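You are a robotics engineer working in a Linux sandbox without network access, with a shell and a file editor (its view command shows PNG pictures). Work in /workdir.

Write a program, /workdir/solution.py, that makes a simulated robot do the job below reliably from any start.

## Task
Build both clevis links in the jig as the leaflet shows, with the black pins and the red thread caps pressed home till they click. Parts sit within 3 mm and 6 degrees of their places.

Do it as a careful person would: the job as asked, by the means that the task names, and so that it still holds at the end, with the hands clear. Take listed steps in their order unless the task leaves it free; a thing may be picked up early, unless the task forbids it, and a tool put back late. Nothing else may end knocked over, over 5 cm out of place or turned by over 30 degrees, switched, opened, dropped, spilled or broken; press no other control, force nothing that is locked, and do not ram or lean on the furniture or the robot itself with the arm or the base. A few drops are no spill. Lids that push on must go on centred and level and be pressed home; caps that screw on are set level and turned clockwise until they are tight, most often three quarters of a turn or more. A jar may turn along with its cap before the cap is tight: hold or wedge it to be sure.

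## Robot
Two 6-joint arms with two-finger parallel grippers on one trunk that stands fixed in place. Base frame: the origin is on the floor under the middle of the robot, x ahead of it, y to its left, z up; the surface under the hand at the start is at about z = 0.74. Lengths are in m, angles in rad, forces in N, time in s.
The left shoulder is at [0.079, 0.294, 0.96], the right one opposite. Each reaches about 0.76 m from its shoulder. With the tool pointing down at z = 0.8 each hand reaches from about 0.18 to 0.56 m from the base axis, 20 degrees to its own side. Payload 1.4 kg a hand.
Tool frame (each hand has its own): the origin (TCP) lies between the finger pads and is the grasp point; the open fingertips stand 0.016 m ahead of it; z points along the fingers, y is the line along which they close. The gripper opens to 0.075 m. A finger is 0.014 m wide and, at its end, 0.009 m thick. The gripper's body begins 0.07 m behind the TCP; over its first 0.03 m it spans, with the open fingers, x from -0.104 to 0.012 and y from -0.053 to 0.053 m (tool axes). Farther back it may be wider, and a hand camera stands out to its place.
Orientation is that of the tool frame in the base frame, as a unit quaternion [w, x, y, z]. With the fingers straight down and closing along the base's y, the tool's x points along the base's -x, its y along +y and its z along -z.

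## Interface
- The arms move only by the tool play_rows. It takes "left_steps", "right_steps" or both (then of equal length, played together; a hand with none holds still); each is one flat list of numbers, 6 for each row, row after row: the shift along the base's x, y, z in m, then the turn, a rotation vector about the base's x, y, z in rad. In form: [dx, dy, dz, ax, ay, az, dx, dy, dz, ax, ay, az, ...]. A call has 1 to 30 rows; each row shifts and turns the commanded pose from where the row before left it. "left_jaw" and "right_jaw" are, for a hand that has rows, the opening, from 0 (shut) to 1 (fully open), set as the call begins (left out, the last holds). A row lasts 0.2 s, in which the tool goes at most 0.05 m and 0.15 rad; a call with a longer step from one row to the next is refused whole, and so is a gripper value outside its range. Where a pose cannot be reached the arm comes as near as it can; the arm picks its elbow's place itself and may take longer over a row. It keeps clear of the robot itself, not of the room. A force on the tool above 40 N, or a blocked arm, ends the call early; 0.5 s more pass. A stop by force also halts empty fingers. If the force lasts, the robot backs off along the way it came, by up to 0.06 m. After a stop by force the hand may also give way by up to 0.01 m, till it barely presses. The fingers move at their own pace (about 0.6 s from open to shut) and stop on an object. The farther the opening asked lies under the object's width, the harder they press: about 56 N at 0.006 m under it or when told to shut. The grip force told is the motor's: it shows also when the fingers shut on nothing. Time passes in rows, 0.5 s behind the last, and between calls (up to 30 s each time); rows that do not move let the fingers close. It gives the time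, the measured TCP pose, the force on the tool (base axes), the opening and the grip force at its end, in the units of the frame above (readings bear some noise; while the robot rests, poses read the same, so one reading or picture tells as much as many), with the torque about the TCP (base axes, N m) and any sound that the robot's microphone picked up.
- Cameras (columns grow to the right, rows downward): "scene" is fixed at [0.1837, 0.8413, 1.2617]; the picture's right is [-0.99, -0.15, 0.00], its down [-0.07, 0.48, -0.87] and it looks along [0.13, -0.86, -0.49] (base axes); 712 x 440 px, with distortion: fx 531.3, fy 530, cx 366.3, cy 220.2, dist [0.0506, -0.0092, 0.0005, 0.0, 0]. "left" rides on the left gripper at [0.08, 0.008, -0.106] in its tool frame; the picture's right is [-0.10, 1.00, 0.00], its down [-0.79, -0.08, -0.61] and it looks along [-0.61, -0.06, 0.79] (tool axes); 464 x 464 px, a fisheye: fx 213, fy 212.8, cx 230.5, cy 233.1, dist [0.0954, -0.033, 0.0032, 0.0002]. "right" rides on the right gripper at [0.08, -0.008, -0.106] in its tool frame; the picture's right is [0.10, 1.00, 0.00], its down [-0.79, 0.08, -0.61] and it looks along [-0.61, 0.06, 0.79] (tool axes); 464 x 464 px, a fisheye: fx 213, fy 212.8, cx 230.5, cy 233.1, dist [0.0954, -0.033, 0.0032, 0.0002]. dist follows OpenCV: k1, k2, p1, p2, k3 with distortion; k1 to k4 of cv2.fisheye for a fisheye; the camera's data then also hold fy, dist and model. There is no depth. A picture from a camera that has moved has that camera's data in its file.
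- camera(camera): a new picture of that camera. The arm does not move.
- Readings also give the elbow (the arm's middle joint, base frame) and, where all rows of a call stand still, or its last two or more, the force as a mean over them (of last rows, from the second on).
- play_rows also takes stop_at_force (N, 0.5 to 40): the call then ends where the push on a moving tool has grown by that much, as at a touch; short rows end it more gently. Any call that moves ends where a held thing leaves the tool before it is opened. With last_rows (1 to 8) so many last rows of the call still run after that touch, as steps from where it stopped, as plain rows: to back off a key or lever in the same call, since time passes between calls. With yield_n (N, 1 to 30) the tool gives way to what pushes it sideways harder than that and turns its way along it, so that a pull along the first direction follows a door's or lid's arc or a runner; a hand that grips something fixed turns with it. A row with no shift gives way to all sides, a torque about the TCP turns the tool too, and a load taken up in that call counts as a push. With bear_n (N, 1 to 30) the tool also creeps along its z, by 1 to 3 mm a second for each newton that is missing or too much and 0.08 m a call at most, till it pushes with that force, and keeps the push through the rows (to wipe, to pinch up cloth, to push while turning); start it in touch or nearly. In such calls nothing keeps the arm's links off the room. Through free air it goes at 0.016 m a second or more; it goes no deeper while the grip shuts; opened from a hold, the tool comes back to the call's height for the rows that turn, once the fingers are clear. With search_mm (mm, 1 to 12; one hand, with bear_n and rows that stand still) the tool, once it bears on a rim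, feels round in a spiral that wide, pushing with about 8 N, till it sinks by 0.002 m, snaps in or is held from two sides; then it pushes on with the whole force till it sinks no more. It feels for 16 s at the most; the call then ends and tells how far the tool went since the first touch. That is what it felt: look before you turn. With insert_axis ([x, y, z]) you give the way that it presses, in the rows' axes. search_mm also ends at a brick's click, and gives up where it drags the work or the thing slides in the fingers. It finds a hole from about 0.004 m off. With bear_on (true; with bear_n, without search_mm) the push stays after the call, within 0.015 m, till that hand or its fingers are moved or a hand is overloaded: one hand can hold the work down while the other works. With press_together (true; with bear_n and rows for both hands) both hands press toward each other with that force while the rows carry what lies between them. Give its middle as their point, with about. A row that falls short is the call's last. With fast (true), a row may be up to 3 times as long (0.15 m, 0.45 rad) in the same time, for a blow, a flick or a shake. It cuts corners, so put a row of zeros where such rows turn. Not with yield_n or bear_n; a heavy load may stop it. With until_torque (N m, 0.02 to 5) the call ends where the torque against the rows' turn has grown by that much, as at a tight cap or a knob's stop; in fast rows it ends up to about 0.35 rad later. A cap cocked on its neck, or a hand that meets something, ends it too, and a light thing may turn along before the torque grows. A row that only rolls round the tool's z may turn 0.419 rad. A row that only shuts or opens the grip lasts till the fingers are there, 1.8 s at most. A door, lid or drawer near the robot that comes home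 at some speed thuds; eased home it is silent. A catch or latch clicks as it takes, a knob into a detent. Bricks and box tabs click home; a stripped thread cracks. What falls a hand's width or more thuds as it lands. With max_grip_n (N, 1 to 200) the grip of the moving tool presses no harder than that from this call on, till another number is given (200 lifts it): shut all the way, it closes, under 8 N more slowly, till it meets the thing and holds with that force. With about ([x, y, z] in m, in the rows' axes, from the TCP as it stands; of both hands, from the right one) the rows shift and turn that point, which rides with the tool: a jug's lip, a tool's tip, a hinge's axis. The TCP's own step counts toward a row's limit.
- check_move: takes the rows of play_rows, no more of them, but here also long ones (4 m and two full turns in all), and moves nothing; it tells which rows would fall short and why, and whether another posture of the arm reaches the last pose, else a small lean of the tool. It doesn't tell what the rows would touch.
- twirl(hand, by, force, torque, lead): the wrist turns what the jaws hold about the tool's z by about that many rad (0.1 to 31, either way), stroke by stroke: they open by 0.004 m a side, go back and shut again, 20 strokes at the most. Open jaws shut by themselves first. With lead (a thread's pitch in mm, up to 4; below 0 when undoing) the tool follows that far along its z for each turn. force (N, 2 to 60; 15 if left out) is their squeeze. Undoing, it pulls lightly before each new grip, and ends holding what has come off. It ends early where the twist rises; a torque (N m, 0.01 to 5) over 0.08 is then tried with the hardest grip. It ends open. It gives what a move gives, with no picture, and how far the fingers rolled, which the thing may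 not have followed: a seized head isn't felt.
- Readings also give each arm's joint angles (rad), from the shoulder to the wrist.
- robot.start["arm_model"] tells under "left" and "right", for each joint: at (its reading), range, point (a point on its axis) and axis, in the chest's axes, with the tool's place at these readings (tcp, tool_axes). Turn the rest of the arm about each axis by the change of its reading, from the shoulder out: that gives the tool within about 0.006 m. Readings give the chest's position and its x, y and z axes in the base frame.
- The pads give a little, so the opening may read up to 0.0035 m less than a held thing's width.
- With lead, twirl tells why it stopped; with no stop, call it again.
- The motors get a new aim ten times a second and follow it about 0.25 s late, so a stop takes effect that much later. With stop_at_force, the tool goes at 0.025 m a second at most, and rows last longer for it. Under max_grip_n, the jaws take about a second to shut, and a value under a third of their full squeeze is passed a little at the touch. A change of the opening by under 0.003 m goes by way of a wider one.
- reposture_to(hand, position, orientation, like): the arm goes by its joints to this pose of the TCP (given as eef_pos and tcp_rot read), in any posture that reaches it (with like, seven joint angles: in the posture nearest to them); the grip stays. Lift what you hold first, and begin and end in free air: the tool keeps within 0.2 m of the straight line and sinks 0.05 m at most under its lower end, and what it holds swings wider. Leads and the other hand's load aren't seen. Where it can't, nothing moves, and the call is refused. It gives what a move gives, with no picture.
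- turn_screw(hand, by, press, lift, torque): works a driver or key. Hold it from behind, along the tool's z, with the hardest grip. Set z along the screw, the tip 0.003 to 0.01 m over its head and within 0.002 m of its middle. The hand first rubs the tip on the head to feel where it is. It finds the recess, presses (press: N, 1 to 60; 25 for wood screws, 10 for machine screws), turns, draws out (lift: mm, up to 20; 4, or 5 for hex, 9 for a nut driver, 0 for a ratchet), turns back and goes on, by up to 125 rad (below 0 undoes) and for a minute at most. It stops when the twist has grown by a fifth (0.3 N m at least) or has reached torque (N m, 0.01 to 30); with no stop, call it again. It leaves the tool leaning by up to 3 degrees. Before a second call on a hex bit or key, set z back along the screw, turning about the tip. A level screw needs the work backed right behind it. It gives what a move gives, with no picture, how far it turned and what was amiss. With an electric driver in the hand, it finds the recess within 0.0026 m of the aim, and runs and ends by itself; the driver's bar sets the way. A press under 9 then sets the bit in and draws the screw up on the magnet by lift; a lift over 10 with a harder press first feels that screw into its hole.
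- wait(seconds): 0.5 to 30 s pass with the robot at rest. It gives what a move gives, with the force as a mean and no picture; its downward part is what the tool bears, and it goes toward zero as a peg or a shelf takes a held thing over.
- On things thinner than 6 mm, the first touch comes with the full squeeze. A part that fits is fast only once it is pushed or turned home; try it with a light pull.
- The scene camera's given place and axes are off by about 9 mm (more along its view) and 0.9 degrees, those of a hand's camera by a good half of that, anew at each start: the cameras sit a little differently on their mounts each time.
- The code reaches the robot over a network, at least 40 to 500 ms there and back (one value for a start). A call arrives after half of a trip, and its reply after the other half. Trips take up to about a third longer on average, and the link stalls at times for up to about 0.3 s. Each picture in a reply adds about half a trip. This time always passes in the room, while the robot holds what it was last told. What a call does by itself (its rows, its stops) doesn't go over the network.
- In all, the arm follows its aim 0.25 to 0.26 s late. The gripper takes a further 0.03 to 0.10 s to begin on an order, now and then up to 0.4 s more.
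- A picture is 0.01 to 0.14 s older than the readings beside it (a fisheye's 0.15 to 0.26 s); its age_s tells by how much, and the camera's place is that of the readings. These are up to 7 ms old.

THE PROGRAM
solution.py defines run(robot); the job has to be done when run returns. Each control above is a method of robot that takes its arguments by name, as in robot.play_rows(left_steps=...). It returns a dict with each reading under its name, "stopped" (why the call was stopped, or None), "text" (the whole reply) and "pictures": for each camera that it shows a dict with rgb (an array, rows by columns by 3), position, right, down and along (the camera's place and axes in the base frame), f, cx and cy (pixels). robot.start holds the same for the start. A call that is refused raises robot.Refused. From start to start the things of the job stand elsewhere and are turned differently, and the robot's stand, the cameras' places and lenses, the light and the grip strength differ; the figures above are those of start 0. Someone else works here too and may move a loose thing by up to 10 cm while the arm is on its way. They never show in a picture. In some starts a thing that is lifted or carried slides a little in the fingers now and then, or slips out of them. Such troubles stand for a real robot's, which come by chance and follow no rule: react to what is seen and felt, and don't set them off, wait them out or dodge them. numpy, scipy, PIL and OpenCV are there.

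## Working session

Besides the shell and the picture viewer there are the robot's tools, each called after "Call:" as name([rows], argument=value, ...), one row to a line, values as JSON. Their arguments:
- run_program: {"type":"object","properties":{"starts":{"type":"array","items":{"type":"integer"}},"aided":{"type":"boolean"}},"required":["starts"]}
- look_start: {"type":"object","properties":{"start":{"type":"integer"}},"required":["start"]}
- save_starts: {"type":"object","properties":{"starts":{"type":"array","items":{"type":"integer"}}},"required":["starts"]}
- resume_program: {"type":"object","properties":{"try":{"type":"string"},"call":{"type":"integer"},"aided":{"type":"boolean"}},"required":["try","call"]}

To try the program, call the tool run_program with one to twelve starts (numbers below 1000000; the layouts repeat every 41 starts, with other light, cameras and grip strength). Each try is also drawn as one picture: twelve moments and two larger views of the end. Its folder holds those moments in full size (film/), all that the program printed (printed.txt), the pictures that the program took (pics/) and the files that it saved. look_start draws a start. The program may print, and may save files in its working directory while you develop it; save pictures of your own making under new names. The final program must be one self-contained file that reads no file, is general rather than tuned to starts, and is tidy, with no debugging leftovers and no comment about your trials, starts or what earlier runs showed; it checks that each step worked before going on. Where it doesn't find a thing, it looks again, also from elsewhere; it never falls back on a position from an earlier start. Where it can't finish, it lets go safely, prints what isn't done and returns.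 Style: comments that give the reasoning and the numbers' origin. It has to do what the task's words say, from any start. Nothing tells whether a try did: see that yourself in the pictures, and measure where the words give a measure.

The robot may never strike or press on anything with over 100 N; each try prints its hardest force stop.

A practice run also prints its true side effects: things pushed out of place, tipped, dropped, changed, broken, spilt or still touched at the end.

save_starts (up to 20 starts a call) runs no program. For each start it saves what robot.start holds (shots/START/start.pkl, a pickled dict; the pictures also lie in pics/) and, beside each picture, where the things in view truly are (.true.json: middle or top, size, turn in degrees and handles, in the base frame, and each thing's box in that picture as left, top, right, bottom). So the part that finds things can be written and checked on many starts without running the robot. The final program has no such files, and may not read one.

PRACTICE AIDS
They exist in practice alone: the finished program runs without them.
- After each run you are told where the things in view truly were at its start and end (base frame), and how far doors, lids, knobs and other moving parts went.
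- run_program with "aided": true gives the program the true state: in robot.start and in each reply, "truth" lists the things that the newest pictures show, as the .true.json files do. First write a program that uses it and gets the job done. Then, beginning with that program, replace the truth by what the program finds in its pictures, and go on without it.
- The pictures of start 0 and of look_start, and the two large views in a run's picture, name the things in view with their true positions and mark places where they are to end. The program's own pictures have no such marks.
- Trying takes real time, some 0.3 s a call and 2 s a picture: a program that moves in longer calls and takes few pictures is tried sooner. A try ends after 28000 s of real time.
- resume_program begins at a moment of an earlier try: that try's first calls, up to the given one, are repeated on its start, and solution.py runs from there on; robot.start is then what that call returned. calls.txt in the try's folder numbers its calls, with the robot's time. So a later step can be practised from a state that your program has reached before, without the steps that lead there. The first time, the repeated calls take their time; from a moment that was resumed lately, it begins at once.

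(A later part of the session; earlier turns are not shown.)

```bash
cd /workdir; cat src/30_models.py src/35_calibration.py src/40_room.py src/45_arm.py
```

```text
# ---------------------------------------------------------------- the gripper, the jig and the parts
# All sizes are in mm and were measured from hand camera pictures.

def camera_mount(hand):
    """The camera's place in the tool frame, as the robot's data give it."""
    m = MIRROR[hand]
    axes = np.array([[0, 1, 0], [-0.7918, 0, -0.6108], [-0.6108, 0, 0.7918]]).T
    return pose((0.08, -0.008 * m, -0.106), rot(2, -5.7 * DEG * m) @ axes)


def finger_outlines(opening):
    """The edges of both fingers that the hand's own camera sees against the table."""
    rim = np.array([(5.7, 21.3, -44), (5.5, 15.7, -30), (6.8, 8.2, -15), (5.4, 6.0, -2), (6, 2.7, 15.5),
                    (6, 0.6, 16), (5.5, 0, 16), (-4, 0, 16), (-5.4, 0, 15), (-16.5, 0.2, 5),
                    (-29.4, 0.9, -10), (-42.7, 1.9, -25)]) + (0, opening / MM / 2, 0)
    shape = Shape()
    for side in (1, -1):
        shape.wire((rim * (1, side, 1))[::side], (0.6, 0, -0.8), -1)
    return shape


def gripper(opening):
    """The fingers and the body as solids, for what they hide from the camera."""
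    tip = np.vstack([box((-5, 6), (0, 2.7), (16,)), box((-33, 6.5), (0, 8.4), (-15,))])
    base = np.vstack([box((-33, 6.5), (0, 8.4), (-15,)), box((-60, 6), (0,), (-40,)), box((-60, 6), (24,), (-48,)),
                      box((-70, 12), (-20, 24), (-62,))])
    shape = Shape().piece(box((-104, 12), (-55, 55), (-100, -58)))
    for side in (1, -1):
        for piece in (tip, base):
            shape.piece((piece + (0, opening / MM / 2, 0)) * (1, side, 1))
    return shape


# The slab that carries the arms; from behind its front edge a camera cannot see the table's near end.
SLAB = Shape().piece(box((-200, 162), (-420, 420), (800, 867)))

# The jig's frame lies in the middle of the plate's top, x toward the long nest.
PLATE = np.array([70.2, 138.2, 12.0])
NESTS = {"blue": (40, 60, 16), "green": (-40, 48, 9)}       # x of the nest, y of its holes and of its pegs
SADDLE = 6.5


def jig_shape():
    shape = Shape().piece(box((-PLATE[0], PLATE[0]), (-PLATE[1], PLATE[1]), (-11.1, 0)), outline=-1, gap=5)
    for x, hole, peg in NESTS.values():
        shape.piece(box((x - 8.9, x + 8.9), (13.5 - hole, hole - 13.5), (0, SADDLE)), top=1, gap=3)
        for end in (1, -1):
            shape.piece(lathe([(3.7, SADDLE), (3.7, 12.7), (1.6, 15.8)], at=(x, end * peg, 0), n=8))
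            shape.ring((x, end * hole, 0), 6.1, 0, n=10)
            for side in (1, -1):
                shape.piece(box((x + side * 12.9, x + side * 16.3), (end * (hole - 7.7), end * (hole + 33.7)),
                                (0, 3.9)), top=1, gap=3)
    return shape


JIG = jig_shape()

# The rack's frame lies on the table under the middle of its row of caps, x toward its tall block.
CRADLES = [pose((0, y * MM, 14 * MM), rot(1, -np.pi / 2)) for y in (-60, -20, 20, 60)]
WARM = (1, 0, -1)
RACK = (Shape(WARM).piece(box((-22.4, 74), (-85, 85), (0, 6)), outline=1, gap=5)
        .piece(box((38, 74), (-85, 85), (6, 29)), outline=1, gap=5).joined())


def bar_shape(nest, channel):
    """x runs along the bar."""
    _, hole, peg = NESTS[nest]
    shape = Shape(channel).piece(box((-hole, hole), (-8.75, 8.75), (-4.3, 4.3)), outline=1, gap=2.5)
    for end in (1, -1):
        shape.piece(lathe([(12.6, -4.3), (12.6, 4.3)], at=(end * hole, 0, 0)), outline=1)
        for side in (1, -1):
            shape.ring((end * hole, 0, side * 4.3), 8.3, -1, side=side, n=16)
            shape.ring((end * peg, 0, side * 4.3), 3.9, -1, side=side, n=10)
    return shape.joined()


def fork_shape():
    """The origin lies between the ears' holes, x runs toward the stud and z along the holes."""
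    a = np.linspace(90, 270, 11) * DEG
    ear = np.vstack([12.25 * np.c_[np.cos(a), np.sin(a)], [(18.8, -12.25), (18.8, 12.25)]])
    shape = Shape().piece(box((18.8, 28.55), (-12.25, 12.25), (-11.9, 11.9)), outline=0, top=0)
    for side in (1, -1):
        shape.piece([(x, y, side * z) for x, y in ear for z in (6.8, 11.9)], outline=0, top=0)
        shape.ring((0, 0, side * 11.9), 5.05, 0, side=side, n=14)
    shape.piece(lathe([(8.9, 28.55), (8.9, 34.1), (7.9, 35.1)], axis=0, n=16), outline=0)
    return shape.piece(lathe([(5.75, 35.1), (5.75, 56.35), (4.55, 57.55)], axis=0, n=16), outline=0).joined()


# The round parts have their origin in the middle, and go in along their -z.
BUSH = (Shape(WARM).piece(lathe([(10, 4.1), (10, 5.5)]), outline=1)
        .piece(lathe([(6.4, -4.4), (7.4, -3.4), (7.4, 4.1)]), outline=1)
        .ring((0, 0, 5.5), 5.15, -1, n=16).ring((0, 0, -5.5), 5.15, -1, side=-1, n=16))
PIN = (Shape().piece(lathe([(8.2, 8.2), (8.7, 8.7), (8.7, 19.7), (7.25, 21.15)]), outline=-1)
       .piece(lathe([(3.95, -20.8), (4.9, -18.8), (4.9, 8.2)], n=16), outline=0).ring((0, 0, 21.5), 3.6, 1, n=12))
CAP = Shape((1, -1, 0)).piece(lathe([(8.23, -10.85), (8.23, 9.45), (6.85, 10.85)]), outline=1).ring((0, 0, -10.85), 5.9, -1, side=-1, n=14)
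FORK = fork_shape()
SHAPES = {"blue": bar_shape("blue", (-1, 0, 1)), "green": bar_shape("green", (-0.7, 1, -0.3)),
          "bush": BUSH, "fork": FORK, "pin": PIN, "cap": CAP}


# ---------------------------------------------------------------- where the hands truly are

def gravity_torques(hand, q):
    """What the arm's own weight (links of about 1.3, 1.0, 0.45, 0.4 and 0.7 kg) puts on each joint."""
    upper, fore, short = np.moveaxis(np.sin(link_angles(q)) * LINKS, -1, 0)
    mass = (forward(hand, q) @ (-0.04, 0, -0.1, 1))[..., :3] - shoulder(hand)
    out, aside, _ = np.moveaxis((rot(2, -MIRROR[hand] * q[..., 0]) @ mass[..., None])[..., 0], -1, 0)
    pitch = 0.4 * short + 0.7 * (out - 0.02 - upper - fore)
    elbow = pitch + 2.05 * fore
    return 9.81 * np.stack([0 * out, elbow + 3.2 * upper, elbow, pitch, 0.7 * MIRROR[hand] * aside, 0 * out], -1)


class Calibration:
    """A Kalman filter over what makes the readings differ from the truth, fed by sightings of the jig.

    For each arm it holds six joint offsets, the joints' give under the arm's weight, their play,
    and the camera's seat on the hand; then the jig's x, y, z and turn."""

    GIVE = np.array([0, 0.0006, 0.0015, 0.003, 0.003, 0])       # rad per N m
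    PLAY = np.array([0, 0, 0, 0.003, 0.003, 0])                 # rad, to the side that the weight pulls

    def __init__(self):
        self.forget()

    def forget(self):
        arm = np.r_[np.full(6, 0.025), self.GIVE * 0.6, self.PLAY * 0.4, np.full(6, 0.01)]
        self.x = np.tile(np.r_[np.zeros(6), self.GIVE, self.PLAY, np.zeros(6)], 3)[:52]
        self.x[48:] = 0.33, 0, TABLE + PLATE[2] * MM, 0
        self.cov = np.diag(np.r_[arm, arm, 0.05, 0.05, 0.001, 0.2] ** 2)
        self.seat = {hand: camera_mount(hand) for hand in HANDS}

    @staticmethod
    def own(hand):
        return slice(0, 24) if hand == "left" else slice(24, 48)

    def jig(self, x=None):
        x = self.x if x is None else x
        return pose(x[48:51], rot(2, x[51]))

    def mount(self, hand, x=None):
        return self.seat[hand] @ twist((self.x if x is None else x)[self.own(hand)][18:])

    def error(self, hand, q, x=None):
        offset, give, play, _ = (self.x if x is None else x)[self.own(hand)].reshape(4, 6)
        torque = gravity_torques(hand, q)
        return offset + give * torque + play * np.tanh(torque / 0.1)

    def tool(self, hand, q, x=None):
        return forward(hand, q + self.error(hand, q, x))

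    def joints(self, hand, T):
        """The joint readings at which the tool truly is at T, and the room that the joints have left."""
        true, room = inverse(hand, T)
        q = true - self.error(hand, true - self.error(hand, true))
        straight = np.minimum(q[..., 2], true[..., 2]) - ELBOW_ZERO - LEAST_BEND
        within = np.minimum(q - JOINT_LOW, JOINT_HIGH - q).min(-1)
        return q, np.where(room < -LEAST_BEND, room, np.minimum(within, straight))

    def camera(self, hand, q, x=None):
        return self.tool(hand, q, x) @ self.mount(hand, x)

    def set_seat(self, hand, seat, cov):
        self.seat[hand] = seat
        part = slice(self.own(hand).stop - 6, self.own(hand).stop)
        self.cov[part, part] = cov

    def expect(self, hand, q):
        """The jig's pose in the camera's frame, how it changes with the state, and its scatter."""
        def seen(x):
            return inv(self.camera(hand, q, x)) @ self.jig(x)

        T = seen(self.x)
        J = np.zeros((6, 52))
        for i in np.r_[self.own(hand), 48:52]:
            if self.cov[i, i] > 0:
                J[:, i] = untwist(inv(T) @ seen(self.x + 1e-5 * np.eye(52)[i])) * 1e5
        # What no parameter explains is about 0.7 mm and 0.15 degrees at the fingers.
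        return T, J, spread(0.7, 0.15, about=inv(self.mount(hand) @ T)[:3, 3])

    def update(self, hand, q, seen, cov):
        before = self.x
        for _ in range(2):
            T, J, scatter = self.expect(hand, q)
            gain = self.cov @ J.T @ np.linalg.inv(J @ self.cov @ J.T + cov + scatter)
            self.x = before + gain @ (untwist(inv(T) @ seen) + J @ (self.x - before))
        self.cov = self.cov - gain @ J @ self.cov


# ---------------------------------------------------------------- room for the hand

def finger_points():
    """Points on one finger, from its pad (y = 0) outward; rows: z, back edge, thickness."""
    cuts = [(16, -5, 4), (13, -8, 9), (10, -11.5, 9), (6, -15.5, 9), (1, -20, 9), (-5, -25, 9), (-12, -31, 9),
            (-20, -38, 11), (-30, -47, 16), (-42, -58, 21)]
    return np.array([(x, y, z) for z, back, thick in cuts for y in (0, thick)
                     for x in ((6, 2, -1.5, back) if z > 14 else (6, back))]) * MM


FINGER = finger_points()
# The body as the robot's data bound it, the wrist behind it, and the camera on its bracket.
BODY = np.vstack([box(np.linspace(-104, 12, 7), np.linspace(-53, 53, 7), (-68,)),
                  box((-104, -46, 12), (-53, 0, 53), (-100,)), lathe([(48, -150), (48, -220)], at=(-44, 0, 0), n=10),
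                  box((30, 50), (-10, 10), (-112,)), box((74, 102), (-22, 0, 22), (-102, -130))]) * MM
# The corners that the robot's own check for meeting itself goes by.
CORNERS = np.vstack([box((-20, -68), (-52, 52), (-68,)), box((-104, 12), (-25, 25), (-70,)),
                     box((74, 88, 102), (-18, 18), (-116,)), box((88,), (-18, 18), (-102, -130))]) * MM
SLAB_EDGE = np.array([0.165, 0.868])        # its front and its top, as that check has them
MAP_CORNER, MAP_SIZE = np.array([0.1, -0.64]), (760, 1280)      # the map of heights has cells of 1 mm


def fingers(T, opening):
    own = FINGER + np.multiply.outer(np.asarray(opening) / 2, (0, 1, 0))[..., None, :]
    own = np.concatenate([own, own * (1, -1, 1)], -2)
    return own @ np.swapaxes(T[..., :3, :3], -1, -2) + T[..., None, :3, 3]


def gap_to_robot(hand, T, q, opening):
    """The least distance of the hand from the slab and from its own arm's foot: both where it truly
    is (T), and where the robot's own check takes it to be by the joint readings q."""
    P = np.concatenate([points for at in (T, forward(hand, q))
                        for points in (act(at, CORNERS), fingers(at, opening)[..., 7::6, :])], -2)
    foot = np.maximum(np.linalg.norm(P[..., :2] - shoulder(hand)[:2], axis=-1) - 0.06, P[..., 2] - 1.03)
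    return np.minimum((P[..., ::2] - SLAB_EDGE).max(-1), foot).min(-1)


def cells(P):
    return np.clip(np.rint((P[..., :2] - MAP_CORNER) / MM).astype(np.int32), 0, np.subtract(MAP_SIZE, 1))


class Room:
    """How high things stand over each spot of the table, with 1, 4 and 10 mm to spare round them."""

    def __init__(self, things, walls):
        top = np.full(MAP_SIZE, TABLE, np.float32)
        pieces = [act(T, corners) for shape, T in things for corners in shape.corners]
        for P in sorted(pieces, key=lambda P: P[:, 2].max()):
            cv2.fillConvexPoly(top, cv2.convexHull(cells(P)[:, ::-1].copy()), float(P[:, 2].max()))
        self.tight, self.near, self.wide = (cv2.dilate(top, np.ones((n, n), np.uint8)) for n in (3, 9, 21))
        self.walls = walls

    @staticmethod
    def gap(heights, P):
        return (P[..., 2] - heights[tuple(np.moveaxis(cells(P), -1, 0))]).min(-1)

    def travel_gap(self, hand, T, q, opening, load):
        P = np.concatenate([act(T, np.vstack([BODY, load])), fingers(T, opening)], -2)
        # A standing pin, the tallest part, may have been put anywhere meanwhile.
        return np.min([self.gap(self.wide, P), self.gap(self.walls, P), P[..., 2].min(-1) - TABLE - 40 * MM,
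                       gap_to_robot(hand, T, q, opening)], 0)


# ---------------------------------------------------------------- moving an arm

FULL_OPENING = 0.075
# A joint only moves once its command leads it by about so much (rad): friction over stiffness.
DEAD_BAND = np.array([4, 7, 8, 8, 5, 4]) * 1e-3
STIFFNESS = np.array([80, 80, 80, 10, 10, 10.0])        # N m per rad, from the forces read under a known lead
# Shaking the joints, ever less, leaves them in the middle of that band and halves the miss to 0.6 mm.
# The wrist is shaken against the shoulder and the elbow, so that the fingertips hardly move.
SHAKE = np.outer(np.r_[np.linspace(2.2, 0.7, 8) * np.tile((1, -1), 4), 0], DEAD_BAND * (1, 1, 1, -1, 1, 1))
NO_LOAD = np.zeros((0, 3))


class Trouble(Exception):
    """A step did not go as it should."""


class Arm:
    """One arm. Poses given to it and told by it are true ones, as far as the calibration knows."""

    def __init__(self, robot, hand, calibration, sounds):
        self.robot, self.hand, self.calibration, self.sounds = robot, hand, calibration, sounds
        self.note(robot.start)
        self.aim = self.read                # the commanded pose, kept in step with the robot's
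        self.droop = np.zeros(6)            # how far the joints come to rest from their command
        self.table_colour = self.seen = None

    def note(self, reply):
        w, x, y, z = reply[self.hand + "_tcp_rot"]
        self.read = pose(reply[self.hand + "_eef_pos"], Rotation.from_quat([x, y, z, w]).as_matrix())
        self.q = inverse(self.hand, self.read)[0]
        self.width = reply[self.hand + "_gripper_width"]

    def listen(self, reply):
        self.sounds += re.findall("snap|click|pop", str(reply.get("heard", "")))

    def pose(self):
        return self.calibration.tool(self.hand, self.q)

    def joints(self, T):
        return self.calibration.joints(self.hand, T)[0]

    def reaches(self, T):
        return self.calibration.joints(self.hand, T)[1] > 0.02

    def play(self, commands, jaw=None):
        """Send one row for each commanded pose, or more where a step is too long for one."""
        rows, aim, how = [], self.aim, {}
        for T in commands:
            step = step_between(aim, T)
            count = int(max(np.linalg.norm(step[:3]) / 0.049, np.linalg.norm(step[3:]) / 0.148)) + 1
            for left in range(count, 0, -1):
                # The robot keeps four decimals of a row, so the aim is tracked with just those.
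                rows.append((step_between(aim, T) / left).round(4))
                aim = stepped(aim, rows[-1])
        if jaw is not None:
            how[self.hand + "_jaw"] = float(np.clip(jaw / FULL_OPENING, 0, 1))
        for i in range(0, len(rows), 30):
            reply = self.robot.play_rows(**{self.hand + "_steps": np.ravel(rows[i:i + 30]).tolist()}, **how)
            self.note(reply)
            self.listen(reply)
            if reply["stopped"] or any(word in reply["text"] for word in ("out of reach", "would meet")):
                self.aim = self.read
                raise Trouble(f"the {self.hand} arm was stopped: {reply['stopped'] or reply['text'][:200]}")
        self.aim = aim

    def command(self, q):
        return forward(self.hand, np.clip(q + self.droop, JOINT_LOW + 0.005, JOINT_HIGH - 0.005))

    def follow(self, path, jaw=None, learn=0.25, shake=False):
        """Go through these joint readings, leading each joint by its friction. The share `learn` of what
        is missed at the end counts as droop from then on; it has to be 0 if something is touched."""
        path = np.vstack([self.q, path])
        lead, commands = np.zeros(6), []
        for a, b in zip(path, path[1:]):
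            lead = np.clip(0.6 * DEAD_BAND * (b - a) / 0.003 + lead, -0.6 * DEAD_BAND, 0.6 * DEAD_BAND)
            commands.append(self.command(b + lead))
        commands += [self.command(path[-1] + by) for by in SHAKE if shake]
        # A picture is a quarter of a second old; the still row lets the arm come to rest before one.
        self.play(commands + commands[-1:], jaw)
        self.droop += learn * np.clip(path[-1] - self.q, -0.02, 0.02)

    def straight(self, A, B, step):
        """Joint readings along the straight line from pose A to pose B."""
        move = step_between(A, B)
        count = int(max(np.linalg.norm(move[:3]) / step, np.linalg.norm(move[3:]) / 0.14)) + 1
        return list(self.joints(np.array([stepped(A, move * (i + 1) / count) for i in range(count)])))

    def line(self, *poses, step=0.03, **how):
        poses = (self.pose(),) + poses
        self.follow([q for A, B in zip(poses, poses[1:]) for q in self.straight(A, B, step)], **how)

    def settle(self, T, tolerance):
        """Come to rest at T within these tolerances (mm); tells whether that worked."""
        for slack in (1, 1, 1.3, 1.8):
            miss = step_between(self.pose(), T)[:3] / MM
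            say("settle", miss)  #dbg
            if np.linalg.norm(miss / tolerance) < slack:
                return True
            self.line(T, step=0.006, learn=0.5, shake=True)
        return np.linalg.norm(step_between(self.pose(), T)[:3] / MM / tolerance) < 3

    def lead(self, q, force, point):
        """How far the commands have to lead the joints for a point on the tool to push with this force."""
        at = act(forward(self.hand, q + 1e-4 * np.eye(7, 6, -1)), [point])[:, 0]
        return (at[1:] - at[0]) @ force * 1e4 / STIFFNESS

    def press(self, T, force, point, rows=4):
        """Head for T and build up a push there. Leading each joint by its own share keeps the soft wrist
        from bending aside, as it would if the tool were only told to go deeper."""
        start, q = self.q, self.joints(T)
        self.follow(np.linspace(start, q + self.lead(q, force, point), rows + 1)[1:], learn=0)

    def relax(self):
        self.play([self.command(self.q)] * 2)

    def grip(self, opening):
        self.play([self.aim] * 2, opening)

    def aloft(self, T, height):
        """T raised to a height, and drawn toward the shoulder where it would be out of reach."""
        inward = unit((shoulder(self.hand) - T[:3, 3]) * (1, 1, 0))
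        options = pose(np.outer(np.arange(12) * 0.01, inward)) @ raised(T, max(0, height - T[2, 3]))
        return options[np.argmax(self.reaches(options))]

    def swing(self, A, B, pull):
        """Poses from A to B by way of the joints, so that the wrist never winds up. The tool stays
        as high as on the straight line, and is drawn toward the shoulder by pull halfway."""
        t = np.linspace(0, 1, 61)[:, None]
        poses = self.calibration.tool(self.hand, self.joints(A) * (1 - t) + self.joints(B) * t)
        poses[:, 2, 3] = np.maximum(poses[:, 2, 3], np.linspace(A[2, 3], B[2, 3], len(t)))
        poses[:, :2, 3] += pull * np.sin(np.pi * t) * unit(shoulder(self.hand)[:2] - poses[:, :2, 3])
        return poses

    def travel(self, T, room, jaw=None, load=NO_LOAD):
        """Go to T over everything on the table, as low as 12 mm to spare allow: a load that slips falls less far."""
        here, opening, best = self.pose(), max(self.width, jaw or 0), (-np.inf, None)
        for height in (0.80, 0.82, 0.84, 0.87, 0.90, 0.94, 0.98):
            for pull in (0, 0.05, -0.04, 0.1):
                poses = self.swing(self.aloft(here, height), self.aloft(T, height), pull)
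                q, slack = self.calibration.joints(self.hand, poses)
                gap = min(room.travel_gap(self.hand, poses, q, opening, load).min(), 12 * MM)
                if gap > best[0] + MM and (slack[1:] > -0.1).all():
                    best = gap, poses
            if best[0] > 11 * MM:
                break
        poses = best[1]
        if poses is None:
            raise Trouble(f"the {self.hand} arm finds no way")
        steps = np.array([step_between(P, Q) for P, Q in zip(poses, poses[1:])])
        rows = np.r_[0, np.maximum(np.linalg.norm(steps[:, :3], axis=1) / 0.043,
                                   np.linalg.norm(steps[:, 3:], axis=1) / 0.132).cumsum()]
        marks = np.linspace(0, rows[-1], int(rows[-1]) + 2)[1:]
        path = list(np.array([np.interp(marks, rows, joint) for joint in self.joints(poses).T]).T)
        # The arm cuts corners, so it is given a row to catch up at each.
        if poses[0, 2, 3] > here[2, 3] + MM:
            path = self.straight(here, poses[0], 0.03) + [self.joints(poses[0])] + path
        if poses[-1, 2, 3] > T[2, 3] + MM:
            path += path[-1:] + self.straight(poses[-1], T, 0.025)
        self.follow(path, jaw)

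    def look(self):
        reply = self.robot.camera(camera=self.hand)
        self.listen(reply)
        self.seen = view = View(reply["pictures"][self.hand])
        view.hand, view.q, view.width = self.hand, self.q, self.width
        if self.table_colour is not None:
            view.balance(self.table_colour)
        place_view(self.calibration, view)
        return view
```

```bash
cd /workdir; cat src/50_scene.py src/55_find.py
```

```text
# ---------------------------------------------------------------- the first look round

# Tool poses for the left hand (x, y, z, yaw, tilt) and its opening; the right hand mirrors them.
# Together they show the whole table within reach, and the jig with the wrist in many postures.
SURVEY = [(0.29, 0.32, 0.92, 0, -15, 0.02), (0.46, 0.31, 0.92, 0, 15, 0.075), (0.36, 0.24, 0.90, -85, 0, 0.075),
          (0.36, 0.10, 0.87, -100, 0, 0.02), (0.46, 0.12, 0.92, -20, 20, 0.075), (0.34, 0.04, 0.87, 30, -5, 0.02),
          (0.31, 0.14, 0.90, -10, -15, 0.02)]
PARKING = (0.29, 0.33, 1.08, 5, 25)


def own_side(hand, x, y, z, yaw, tilt):
    side = -MIRROR[hand]
    return pose((x, side * y, z), tool_axes(side * yaw * DEG, tilt * DEG))


def find_seat(hand, views):
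    """The camera's true place on the hand, from the fingers' outlines at several openings."""
    mount = camera_mount(hand)
    # The given place is off by some 5 mm, more along the view, and by half a degree.
    T, cov = inv(mount), spread((5, 5, 9), 0.6, mount[:3, :3], mount[:3, 3])
    for view in views:
        view.T, view.screens = np.eye(4), []
        found = fit(view, finger_outlines(view.width), T, cov, trials=3000)
        if found.match > 0.7:
            T, cov = found.T, found.cov + spread(0.1, 0.05)
    return inv(T), spread(0.3, 0.6, about=T[:3, 3])


def plain_sight(view, things=()):
    """A mask of the pixels that show neither the robot nor one of these things, given as (shape, pose)."""
    hidden = silhouette(view, gripper(view.width), view.tool)
    hidden[np.flatnonzero(hidden[:, 231])[0] + 10:] = 1
    coarse = np.dstack(np.indices(hidden.shape)[::-1])[2::4, 2::4]
    behind = SLAB.hides(view.T[:3, 3], view.T[:3, 3] + view.ray(coarse.reshape(-1, 2)), 3 * MM)
    hidden |= cv2.resize(np.uint8(behind).reshape(coarse.shape[:2]), hidden.shape[::-1])
    hidden = cv2.dilate(hidden, np.ones((5, 5), np.uint8))
    for shape, T in things:
        hidden |= silhouette(view, shape, T)
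    frame = view.inside(np.dstack(np.indices(hidden.shape)[::-1]), 10)
    return (frame & (cv2.dilate(hidden, np.ones((5, 5), np.uint8)) == 0)).astype(np.float32)


def top_view(views, images, masks, points):
    """The mean of the images at these points of the room, near cameras counting most; 0 where none sees."""
    total, weights = 0, 1e-3
    for view, image, mask in zip(views, images, masks):
        uv, ray = view.project(points), points - view.T[:3, 3]
        weight = sample(mask, uv, cv2.INTER_NEAREST) * (0.1 / (ray * ray).sum(-1)) ** 4
        total, weights = total + weight * sample(image, uv), weights + weight
    return (total / weights).astype(np.float32)


def rough_jig(views):
    """The jig's pose but for a half turn: where a dark oblong of its size lies on the bright table."""
    cell = 0.004
    xs, ys = np.arange(0.14, 0.70, cell), np.arange(-0.42, 0.46, cell)
    points = grid(xs, ys, TABLE + PLATE[2] * MM)
    dark = top_view(views, [np.clip(4 - view.rgb.mean(-1) / 30, -1, 1) for view in views],
                    [plain_sight(view) for view in views], points)
    best = (-1, None)
    local = grid(np.arange(-42, 43) * cell, np.arange(-42, 43) * cell, 0)
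    for yaw in np.arange(-90, 90, 3) * DEG:
        beyond = (np.abs(local @ rot(2, yaw))[..., :2] - PLATE[:2] * MM).max(-1)
        inner, outer = (-0.02 < beyond) & (beyond < 0), (0 < beyond) & (beyond < 0.016)
        score = cv2.filter2D(dark, -1, inner / inner.sum() - outer / outer.sum(), borderType=cv2.BORDER_CONSTANT)
        i = np.unravel_index(score.argmax(), score.shape)
        best = max(best, (score[i], pose(points[i], rot(2, yaw))), key=lambda entry: entry[0])
    return best[1]


def table_colour(views):
    """The colour of the bare table, which fills most of these pictures' upper halves."""
    pixels = np.vstack([view.rgb[40:200:4, 110:350:4].reshape(-1, 3) for view in views])
    grey = pixels.mean(1)
    return np.median(pixels[(grey > np.percentile(grey, 60)) & (grey <= np.percentile(grey, 90))], axis=0)


def place_view(calibration, view):
    view.T = calibration.camera(view.hand, view.q)
    view.tool, view.jig = calibration.tool(view.hand, view.q), None
    view.screens = [(gripper(view.width + 2 * MM), view.tool, MM), (SLAB, np.eye(4), 3 * MM)]


def sight_jig(calibration, view, screens=(), learn=True):
    """Fit the jig in a picture; if it shows well, the calibration may learn from it.
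    view.jig is then the jig's pose as this picture has it, else None."""
    T, J, scatter = calibration.expect(view.hand, view.q)
    place_view(calibration, view)
    cov = J @ calibration.cov @ J.T + 3 * scatter
    found = fit(view, JIG, calibration.jig(), cov, screens,
                trials=4000 if np.trace(cov[:3, :3]) > 1e-4 else 500)
    if found.match > 0.65 and found.length > (350 if np.trace(cov[:3, :3]) > 1e-4 else 150):
        seen = inv(view.T) @ found.T
        if learn:
            calibration.update(view.hand, view.q, seen, found.cov)
            place_view(calibration, view)
        view.jig = view.T @ seen
    return found


def calibrate(calibration, views):
    for hand in HANDS:
        calibration.set_seat(hand, *find_seat(hand, [view for view in views if view.hand == hand]))
    for view in views:
        place_view(calibration, view)
    T = rough_jig(views)
    # The nearest pictures tell which way round the jig lies: its two nests differ in length.
    views = sorted(views, key=lambda view: np.linalg.norm(view.T[:3, 3] - T[:3, 3]))
    turns = [T, T @ pose(R=rot(2, np.pi))]
    votes = [sum(fit(view, JIG, turn, spread(8, 2), trials=4000).match for view in views[:3]) for turn in turns]
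    T = turns[np.argmax(votes)]
    calibration.x[48:50], calibration.x[51] = T[:2, 3], heading(T[:3, 0])
    calibration.cov[[48, 49, 51], [48, 49, 51]] = np.array([0.008, 0.008, 0.04]) ** 2
    sightings = {hand: 0 for hand in HANDS}
    for view in views:
        sight_jig(calibration, view)
        sightings[view.hand] += view.jig is not None
    for view in views:
        place_view(calibration, view)
    return min(sightings.values()) >= 3


# ---------------------------------------------------------------- finding the loose parts

def resting(height, tilt=0, axis=1):
    return pose((0, 0, height * MM), rot(axis, tilt * DEG))


# The ways a part can rest on the table, the usual one first.
RESTS = {"blue": [resting(4.5)], "green": [resting(4.5)], "fork": [resting(11.9), resting(12.3, 90, 0)],
         "bush": [resting(5.5), resting(5.5, 180), resting(8.5, 73)],
         "pin": [resting(21.5), resting(7.6, 82), resting(21.5, 180)],
         "cap": [resting(8.2, 90), resting(11), resting(11, 180)]}
# What stands out by its colour, seen from above: its height, and stretches of x with their half-widths (mm).
PATCHES = {"blue": (5, [(-62, 62, 9)]), "green": (5, [(-50, 50, 9)]), "fork": (14, [(-20, 0, 12), (10, 33, 6)]),
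           "bush": (8, [(0, 0, 9.5)]), "pin": (35, [(0, 0, 9)]), "cap": (12, [(0, 0, 9.5)]),
           "rack": (12, [(0, 52, 22)])}
PATCH_MIDDLE = {"pin": (0, 0, 14.5 * MM), "fork": (20 * MM, 0, 0)}      # elsewhere it is the origin
CELL = 0.002
TABLE_AREA = ((0.168, 0.80), (-0.50, 0.50))
TABLE_AXES = np.arange(0.17, 0.95, 0.005), np.arange(-0.7, 0.7, 0.005)


def around(point, reach):
    """A window of the table."""
    return [(max(value - reach, low), min(value + reach, high)) for value, (low, high) in zip(point, TABLE_AREA)]


def colours(view):
    """For each kind of thing, how much each pixel looks like it (-1 to 1). Ratios of colours ignore shadows."""
    red, green, blue = np.moveaxis(np.log(np.maximum(cv2.GaussianBlur(view.rgb, (0, 0), 0.7), 0) + 15), -1, 0)
    warm, leafy, light = red - blue, green - (red + blue) / 2, (red + green + blue) / 3 - np.log(195)
    scores = {"blue": [(-warm - 0.5) / 0.15], "green": [(leafy - 0.2) / 0.1], "cap": [(red - green - 0.5) / 0.15],
              "bush": [(warm - 0.25) / 0.12, (0.55 - red + green) / 0.1], "rack": [(warm - 0.2) / 0.1],
              "pin": [(-light - 0.7) / 0.2, (0.4 - np.abs(warm + 0.1)) / 0.1, (0.2 - leafy) / 0.1],
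              "fork": [(-warm - 0.1) / 0.09, (warm + 0.5) / 0.1, (light + 1.0) / 0.2],
              "table": [np.clip((warm + 0.08) / 0.2, -0.6, 0.6)]}
    return {kind: np.clip(np.min(score, 0), -1, 1).astype(np.float32) for kind, score in scores.items()}


def patch_kernel(kind, yaw):
    """Averages the colour score over a part's patch, less its mean in a band round it."""
    reach = 60 if kind == "rack" else 46 if kind in ("blue", "green", "fork") else 13
    axis = np.arange(-reach, reach + 1) * CELL / MM
    x, y, _ = np.moveaxis(grid(axis, axis, 0) @ rot(2, yaw), -1, 0)
    y = np.maximum(np.abs(y) - 63, 0) if kind == "rack" else y
    beyond = np.min([np.hypot(x - np.clip(x, a, b), y) - half for a, b, half in PATCHES[kind][1]], 0)
    inner, outer = beyond < 0, (beyond > 6) & (beyond < 13)
    return (inner / inner.sum() - outer / outer.sum()) / 2


def patches(kind, views, masks, window, height=None):
    """Scores and poses (at the patch's height) of the spots that have a kind's colour and size, best first."""
    points = grid(*(np.arange(a, b, CELL) for a, b in window), TABLE + (height or PATCHES[kind][0]) * MM)
    seen = top_view(views, [view.colours[kind] for view in views], masks, points)
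    yaws = {"fork": np.arange(0, 360, 12), "blue": np.arange(0, 180, 6), "green": np.arange(0, 180, 6),
            "rack": np.arange(0, 180, 5)}.get(kind, np.zeros(1)) * DEG
    scores = np.array([cv2.filter2D(seen, -1, patch_kernel(kind, yaw), borderType=cv2.BORDER_CONSTANT) for yaw in yaws])
    best = scores.max(0)
    peaks = np.argwhere((best > 0.3) & (best == cv2.dilate(best, np.ones((11, 11), np.uint8))))
    found = [(best[i, j], pose(points[i, j], rot(2, yaws[scores[:, i, j].argmax()]))) for i, j in peaks]
    return sorted(found, key=lambda entry: -entry[0])[:12]


def is_upright(kind, T):
    """Whether a round part stands on one of its ends, so that its turn does not show."""
    return kind in ("bush", "pin", "cap") and abs(T[2, 2]) > 0.9


def on_table(kind, T, shift, turn, lift=0.1):
    """The covariance of a part that rests on something level; a lying pin may lean on a ledge."""
    leans = kind == "pin" and not is_upright(kind, T)
    tilt = 6 if leans else 0.7
    return spread((shift, shift, lift + 2 * leans), (tilt, tilt, 0 if is_upright(kind, T) else turn), T[:3, :3].T,
                  PATCH_MIDDLE.get(kind, (0, 0, 0)))


def clear_views(views, masks, point, count):
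    """The nearest views that show a point and what is round it."""
    rings = point + lathe([(0.012, 0), (0.028, 0)], n=8)
    ranked = []
    for view, mask in zip(views, masks):
        shown = sample(mask, view.project(rings)[None])[0]
        if shown[:8].mean() > 0.6:
            ranked.append((np.linalg.norm(view.T[:3, 3] - point) / shown.mean() ** 2, view))
    return [view for _, view in sorted(ranked, key=lambda entry: entry[0])[:count]]


def fit_all(views, shape, T, cov, screens=(), trials=600):
    """One pose from several pictures; each picture's own place is good to about a millimetre."""
    fits = []
    for view in views:
        fits.append(fit(view, shape, T, cov, screens, trials))
        if fits[-1].match < 0.45:
            break
        T, cov, trials = fits[-1].T, fits[-1].cov + spread((1.5, 1.5, 0), 0.3, T[:3, :3].T), 400
    return Fit(T, cov, np.mean([f.match for f in fits]), fits[0].length, np.mean([f.support for f in fits]))


def convincing(kind, found, colour):
    """colour, match and support each run from 0 to 1; the limits lie between the sums of parts and of clutter."""
    return colour + found.match + found.support > {"pin": 1.9, "fork": 1.6, "cap": 1.9}.get(kind, 1.7)


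def identify(kind, views, spot, floors, screens):
    """Try the ways in which a part could rest so that its patch lies at the spot; return the best fit."""
    best, merit = Fit(spot, None), 0
    mark = PATCH_MIDDLE.get(kind, (0, 0, 0))
    shift, trials = (6, 4000) if kind == "fork" else (4, 500)
    for rest in RESTS[kind]:
        even = is_upright(kind, rest) or kind in NESTS
        for floor, yaw in product(floors, [0] if even else [0, 180] if kind == "fork" else range(0, 360, 30)):
            T = pose((0, 0, floor), spot[:3, :3] @ rot(2, yaw * DEG)) @ rest
            # The patch was placed at a guessed height; it truly lies somewhere along that line of sight.
            T[:2, 3] += views[0].on_level(views[0].project(spot[:3, 3]), act(T, mark)[2])[:2] - act(T, mark)[:2]
            found = fit_all(views, SHAPES[kind], T, on_table(kind, T, shift, 10), screens, trials)
            # An unusual way of lying has to fit clearly better.
            worth = found.match + found.support - (0 if rest is RESTS[kind][0] else 0.15)
            if worth > merit:
                best, merit = found, worth
        if merit > (1.1 if kind == "fork" else 1.5):
            break
    return best


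def find_walls(table):
    """A map of heights for the leaflet at the back and a wall at the side, from the map of how much the
    table's colour shows; both are bluer than it."""
    cell, (xs, ys) = 0.005, TABLE_AXES
    points = grid(xs, ys, TABLE)
    x, y, _ = np.moveaxis(grid(*(MAP_CORNER[i] + np.arange(MAP_SIZE[i]) * MM for i in (0, 1)), 0), -1, 0)
    heights = np.zeros(MAP_SIZE, np.float32)
    for side in (1, -1):
        across = table[(xs > 0.3) & (xs < 0.6)].mean(0)[::side]
        drop = np.convolve(across, np.repeat([-1 / 6, 1 / 6], 6), "same") * (ys > 0.42) * (ys < 0.66)
        if drop.max() > 0.25:
            heights[side * y > ys[drop.argmax()] - 0.01] = 2
    # The leaflet is 0.42 m wide and leans back by some 25 degrees; 22 are allowed for.
    best, local = (0, 0, None), grid(np.arange(-36, 37) * cell, np.arange(-50, 51) * cell, 0)
    for yaw in np.arange(-40, 41, 2) * DEG:
        depth, along, _ = np.moveaxis(local @ rot(2, yaw), -1, 0)
        board = (np.abs(along) < 0.21) & (depth > 0) & (depth < 0.06)
        round_it = (np.abs(along) < 0.24) & (np.abs(depth) < 0.06) & ~board
        score = cv2.filter2D(table, -1, round_it / round_it.sum() - board / board.sum()) * (xs > 0.45)[:, None]
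        i = np.unravel_index(score.argmax(), score.shape)
        best = max(best, (score[i], yaw, points[i]), key=lambda entry: entry[0])
    score, yaw, foot = best
    if score > 0.1:
        depth, along, _ = np.moveaxis((np.dstack([x, y, 0 * x]) - foot) @ rot(2, yaw), -1, 0)
        board = (np.abs(along) < 0.225) & (depth > -0.01)
        heights[board] = np.maximum(heights[board], TABLE + np.minimum(2.5 * (depth[board] + 0.01), 0.25))
    return heights


class Part:
    def __init__(self, kind, T):
        self.kind, self.T, self.shape = kind, T, SHAPES[kind]
        self.seen_in = None                 # the picture that last showed it
        self.way_out = np.zeros(3)          # if it is stuck halfway in its seat, the shift that frees it
        self.failures = 0

    def middle(self):
        return act(self.T, PATCH_MIDDLE.get(self.kind, (0, 0, 0)))

    def core(self):
        """Points along the part's middle, about a centimetre apart."""
        ends = {"blue": (-60, 60), "green": (-48, 48), "fork": (0, 50), "pin": (-16, 14.5)}.get(self.kind, (0, 0))
        axis = UP if self.kind == "pin" else (1, 0, 0)
        return act(self.T, np.outer(np.linspace(*ends, round((ends[1] - ends[0]) / 10) + 1) * MM, axis))

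    def covers(self, points, margin):
        return np.linalg.norm(self.core()[:, None, :2] - np.reshape(points, (-1, 3))[:, :2], axis=-1).min() < margin


class World:
    """What is known of the things on the table. Poses of seated parts are kept in the jig's frame."""

    def __init__(self, calibration, views):
        self.calibration, self.loose, self.seated, self.rack = calibration, [], {}, None
        self.hints = {kind: [] for kind in SHAPES}      # (weight, point): where a missing part may be
        for view in views:
            view.colours = colours(view)
        masks = [plain_sight(view, self.fixed()) for view in views]
        for _, spot in patches("rack", views, masks, TABLE_AREA)[:2]:
            near = clear_views(views, masks, spot[:3, 3], 3)
            turns = [raised(spot, TABLE - spot[2, 3]) @ turn for turn in (np.eye(4), pose((0.052, 0, 0), rot(2, np.pi)))]
            found = max((fit_all(near, RACK, T, spread((6, 6, 0.4), (0.3, 0.3, 3))) for T in turns), key=lambda f: f.support)
            if found.match > 0.7:
                self.rack = found.T
                break
        masks = [plain_sight(view, self.fixed()) for view in views]
        table = top_view(views, [view.colours["table"] for view in views], masks, grid(*TABLE_AXES, TABLE))
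        # A median over 55 mm wipes the loose parts out of this map.
        self.table = cv2.medianBlur(np.uint8(128 + 127 * table), 11) / 127 - 1
        self.walls = find_walls(self.table)

    def fixed(self):
        jig = self.calibration.jig()
        return ([(JIG, jig)] + [(part.shape, jig @ part.T) for part in self.seated.values()]
                + [(RACK, self.rack)] * (self.rack is not None))

    def parts(self, kind):
        return [part for part in self.loose if part.kind == kind]

    def things(self, without=None):
        return self.fixed() + [(part.shape, part.T) for part in self.loose if part is not without]

    def room(self, without=None):
        return Room(self.things(without), self.walls)

    def notice(self, views, window=TABLE_AREA):
        """Bring the list of loose parts up to date with what these pictures show of a window of the table."""
        jig = self.calibration.jig()
        hiding = [(part.shape, jig @ part.T) for part in self.seated.values()]
        screens = [(shape, T, 0) for shape, T in self.fixed()[1:]]
        floors = Room(self.fixed(), self.walls).tight
        for view in views:
            view.colours = colours(view)
        plain, off_jig, off_rack = ([plain_sight(view, hiding + more) for view in views]
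                                    for more in ([], self.fixed()[:1], [(RACK, self.rack)] * (self.rack is not None)))
        for part in list(self.loose):
            self.track(part, views, plain, window, screens)
        for kind in SHAPES:
            masks = off_rack if kind == "bush" else off_jig if kind in ("fork", "pin") else plain
            spots = patches(kind, views, masks, window)
            if kind == "pin":
                spots += patches(kind, views, masks, window, height=10)
            for score, spot in spots:
                fresh = [part for part in self.loose if part.seen_in in views]
                near = clear_views(views, masks, spot[:3, 3], 2)
                wanted = (1 if kind in NESTS else 4) - sum(part.kind == kind for part in fresh + list(self.seated.values()))
                if not wanted or not near or self.walls[tuple(cells(spot[:3, 3]))] > 0 or self.explained(spot, near[0], fresh):
                    continue
                under = np.unique(floors[tuple(cells(spot[:3, 3] + lathe([(0, 0), (0.012, 0)], n=8)).T)].round(3))
                found = identify(kind, near, spot, under[:2], screens)
                if convincing(kind, found, score):
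                    self.add(Part(kind, found.T), near[0])
                elif len(views) > 1:
                    self.hints[kind].append((score + found.match, spot[:3, 3]))

    @staticmethod
    def explained(spot, view, parts):
        """Whether a patch belongs to one of these parts."""
        return any(part.shape.hides((inv(part.T) @ view.T)[:3, 3], act(inv(part.T), spot[None, :3, 3]), 3 * MM)[0]
                   for part in parts)

    def track(self, part, views, masks, window, screens):
        middle = part.middle()
        near = clear_views(views, masks, middle, 2)
        if not near or not all(a < value < b for value, (a, b) in zip(middle, window)):
            return
        others = [(other.shape, other.T, 0) for other in self.loose if other is not part and other.covers(middle, 0.08)]
        found = fit_all(near, part.shape, part.T, on_table(part.kind, part.T, 4, 5), screens + others)
        points = np.array([middle]) + lathe([(0.006, 0)], n=8) if part.kind in ("pin", "bush", "cap") else part.core()
        colour = np.mean(sample(near[0].colours[part.kind], near[0].project(points)[None]))
        if convincing(part.kind, found, 0.5 + 0.35 * colour):
            part.T, part.seen_in = found.T, near[0]
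        elif colour < -0.8 and not any(shape.hides((inv(T) @ near[0].T)[:3, 3], act(inv(T), middle[None]))[0]
                                       for shape, T, _ in screens + others):
            self.loose.remove(part)

    def add(self, part, view):
        """A part that shows where another was thought to lie takes its place."""
        same = [other for other in self.loose if other.covers(part.core(), 0.012) and other.kind == part.kind]
        if not any(other.seen_in is view for other in same):
            part.seen_in, part.failures = view, max([other.failures for other in same], default=0)
            part.way_out = same[0].way_out if same else part.way_out
            self.loose = [other for other in self.loose if other not in same] + [part]
```

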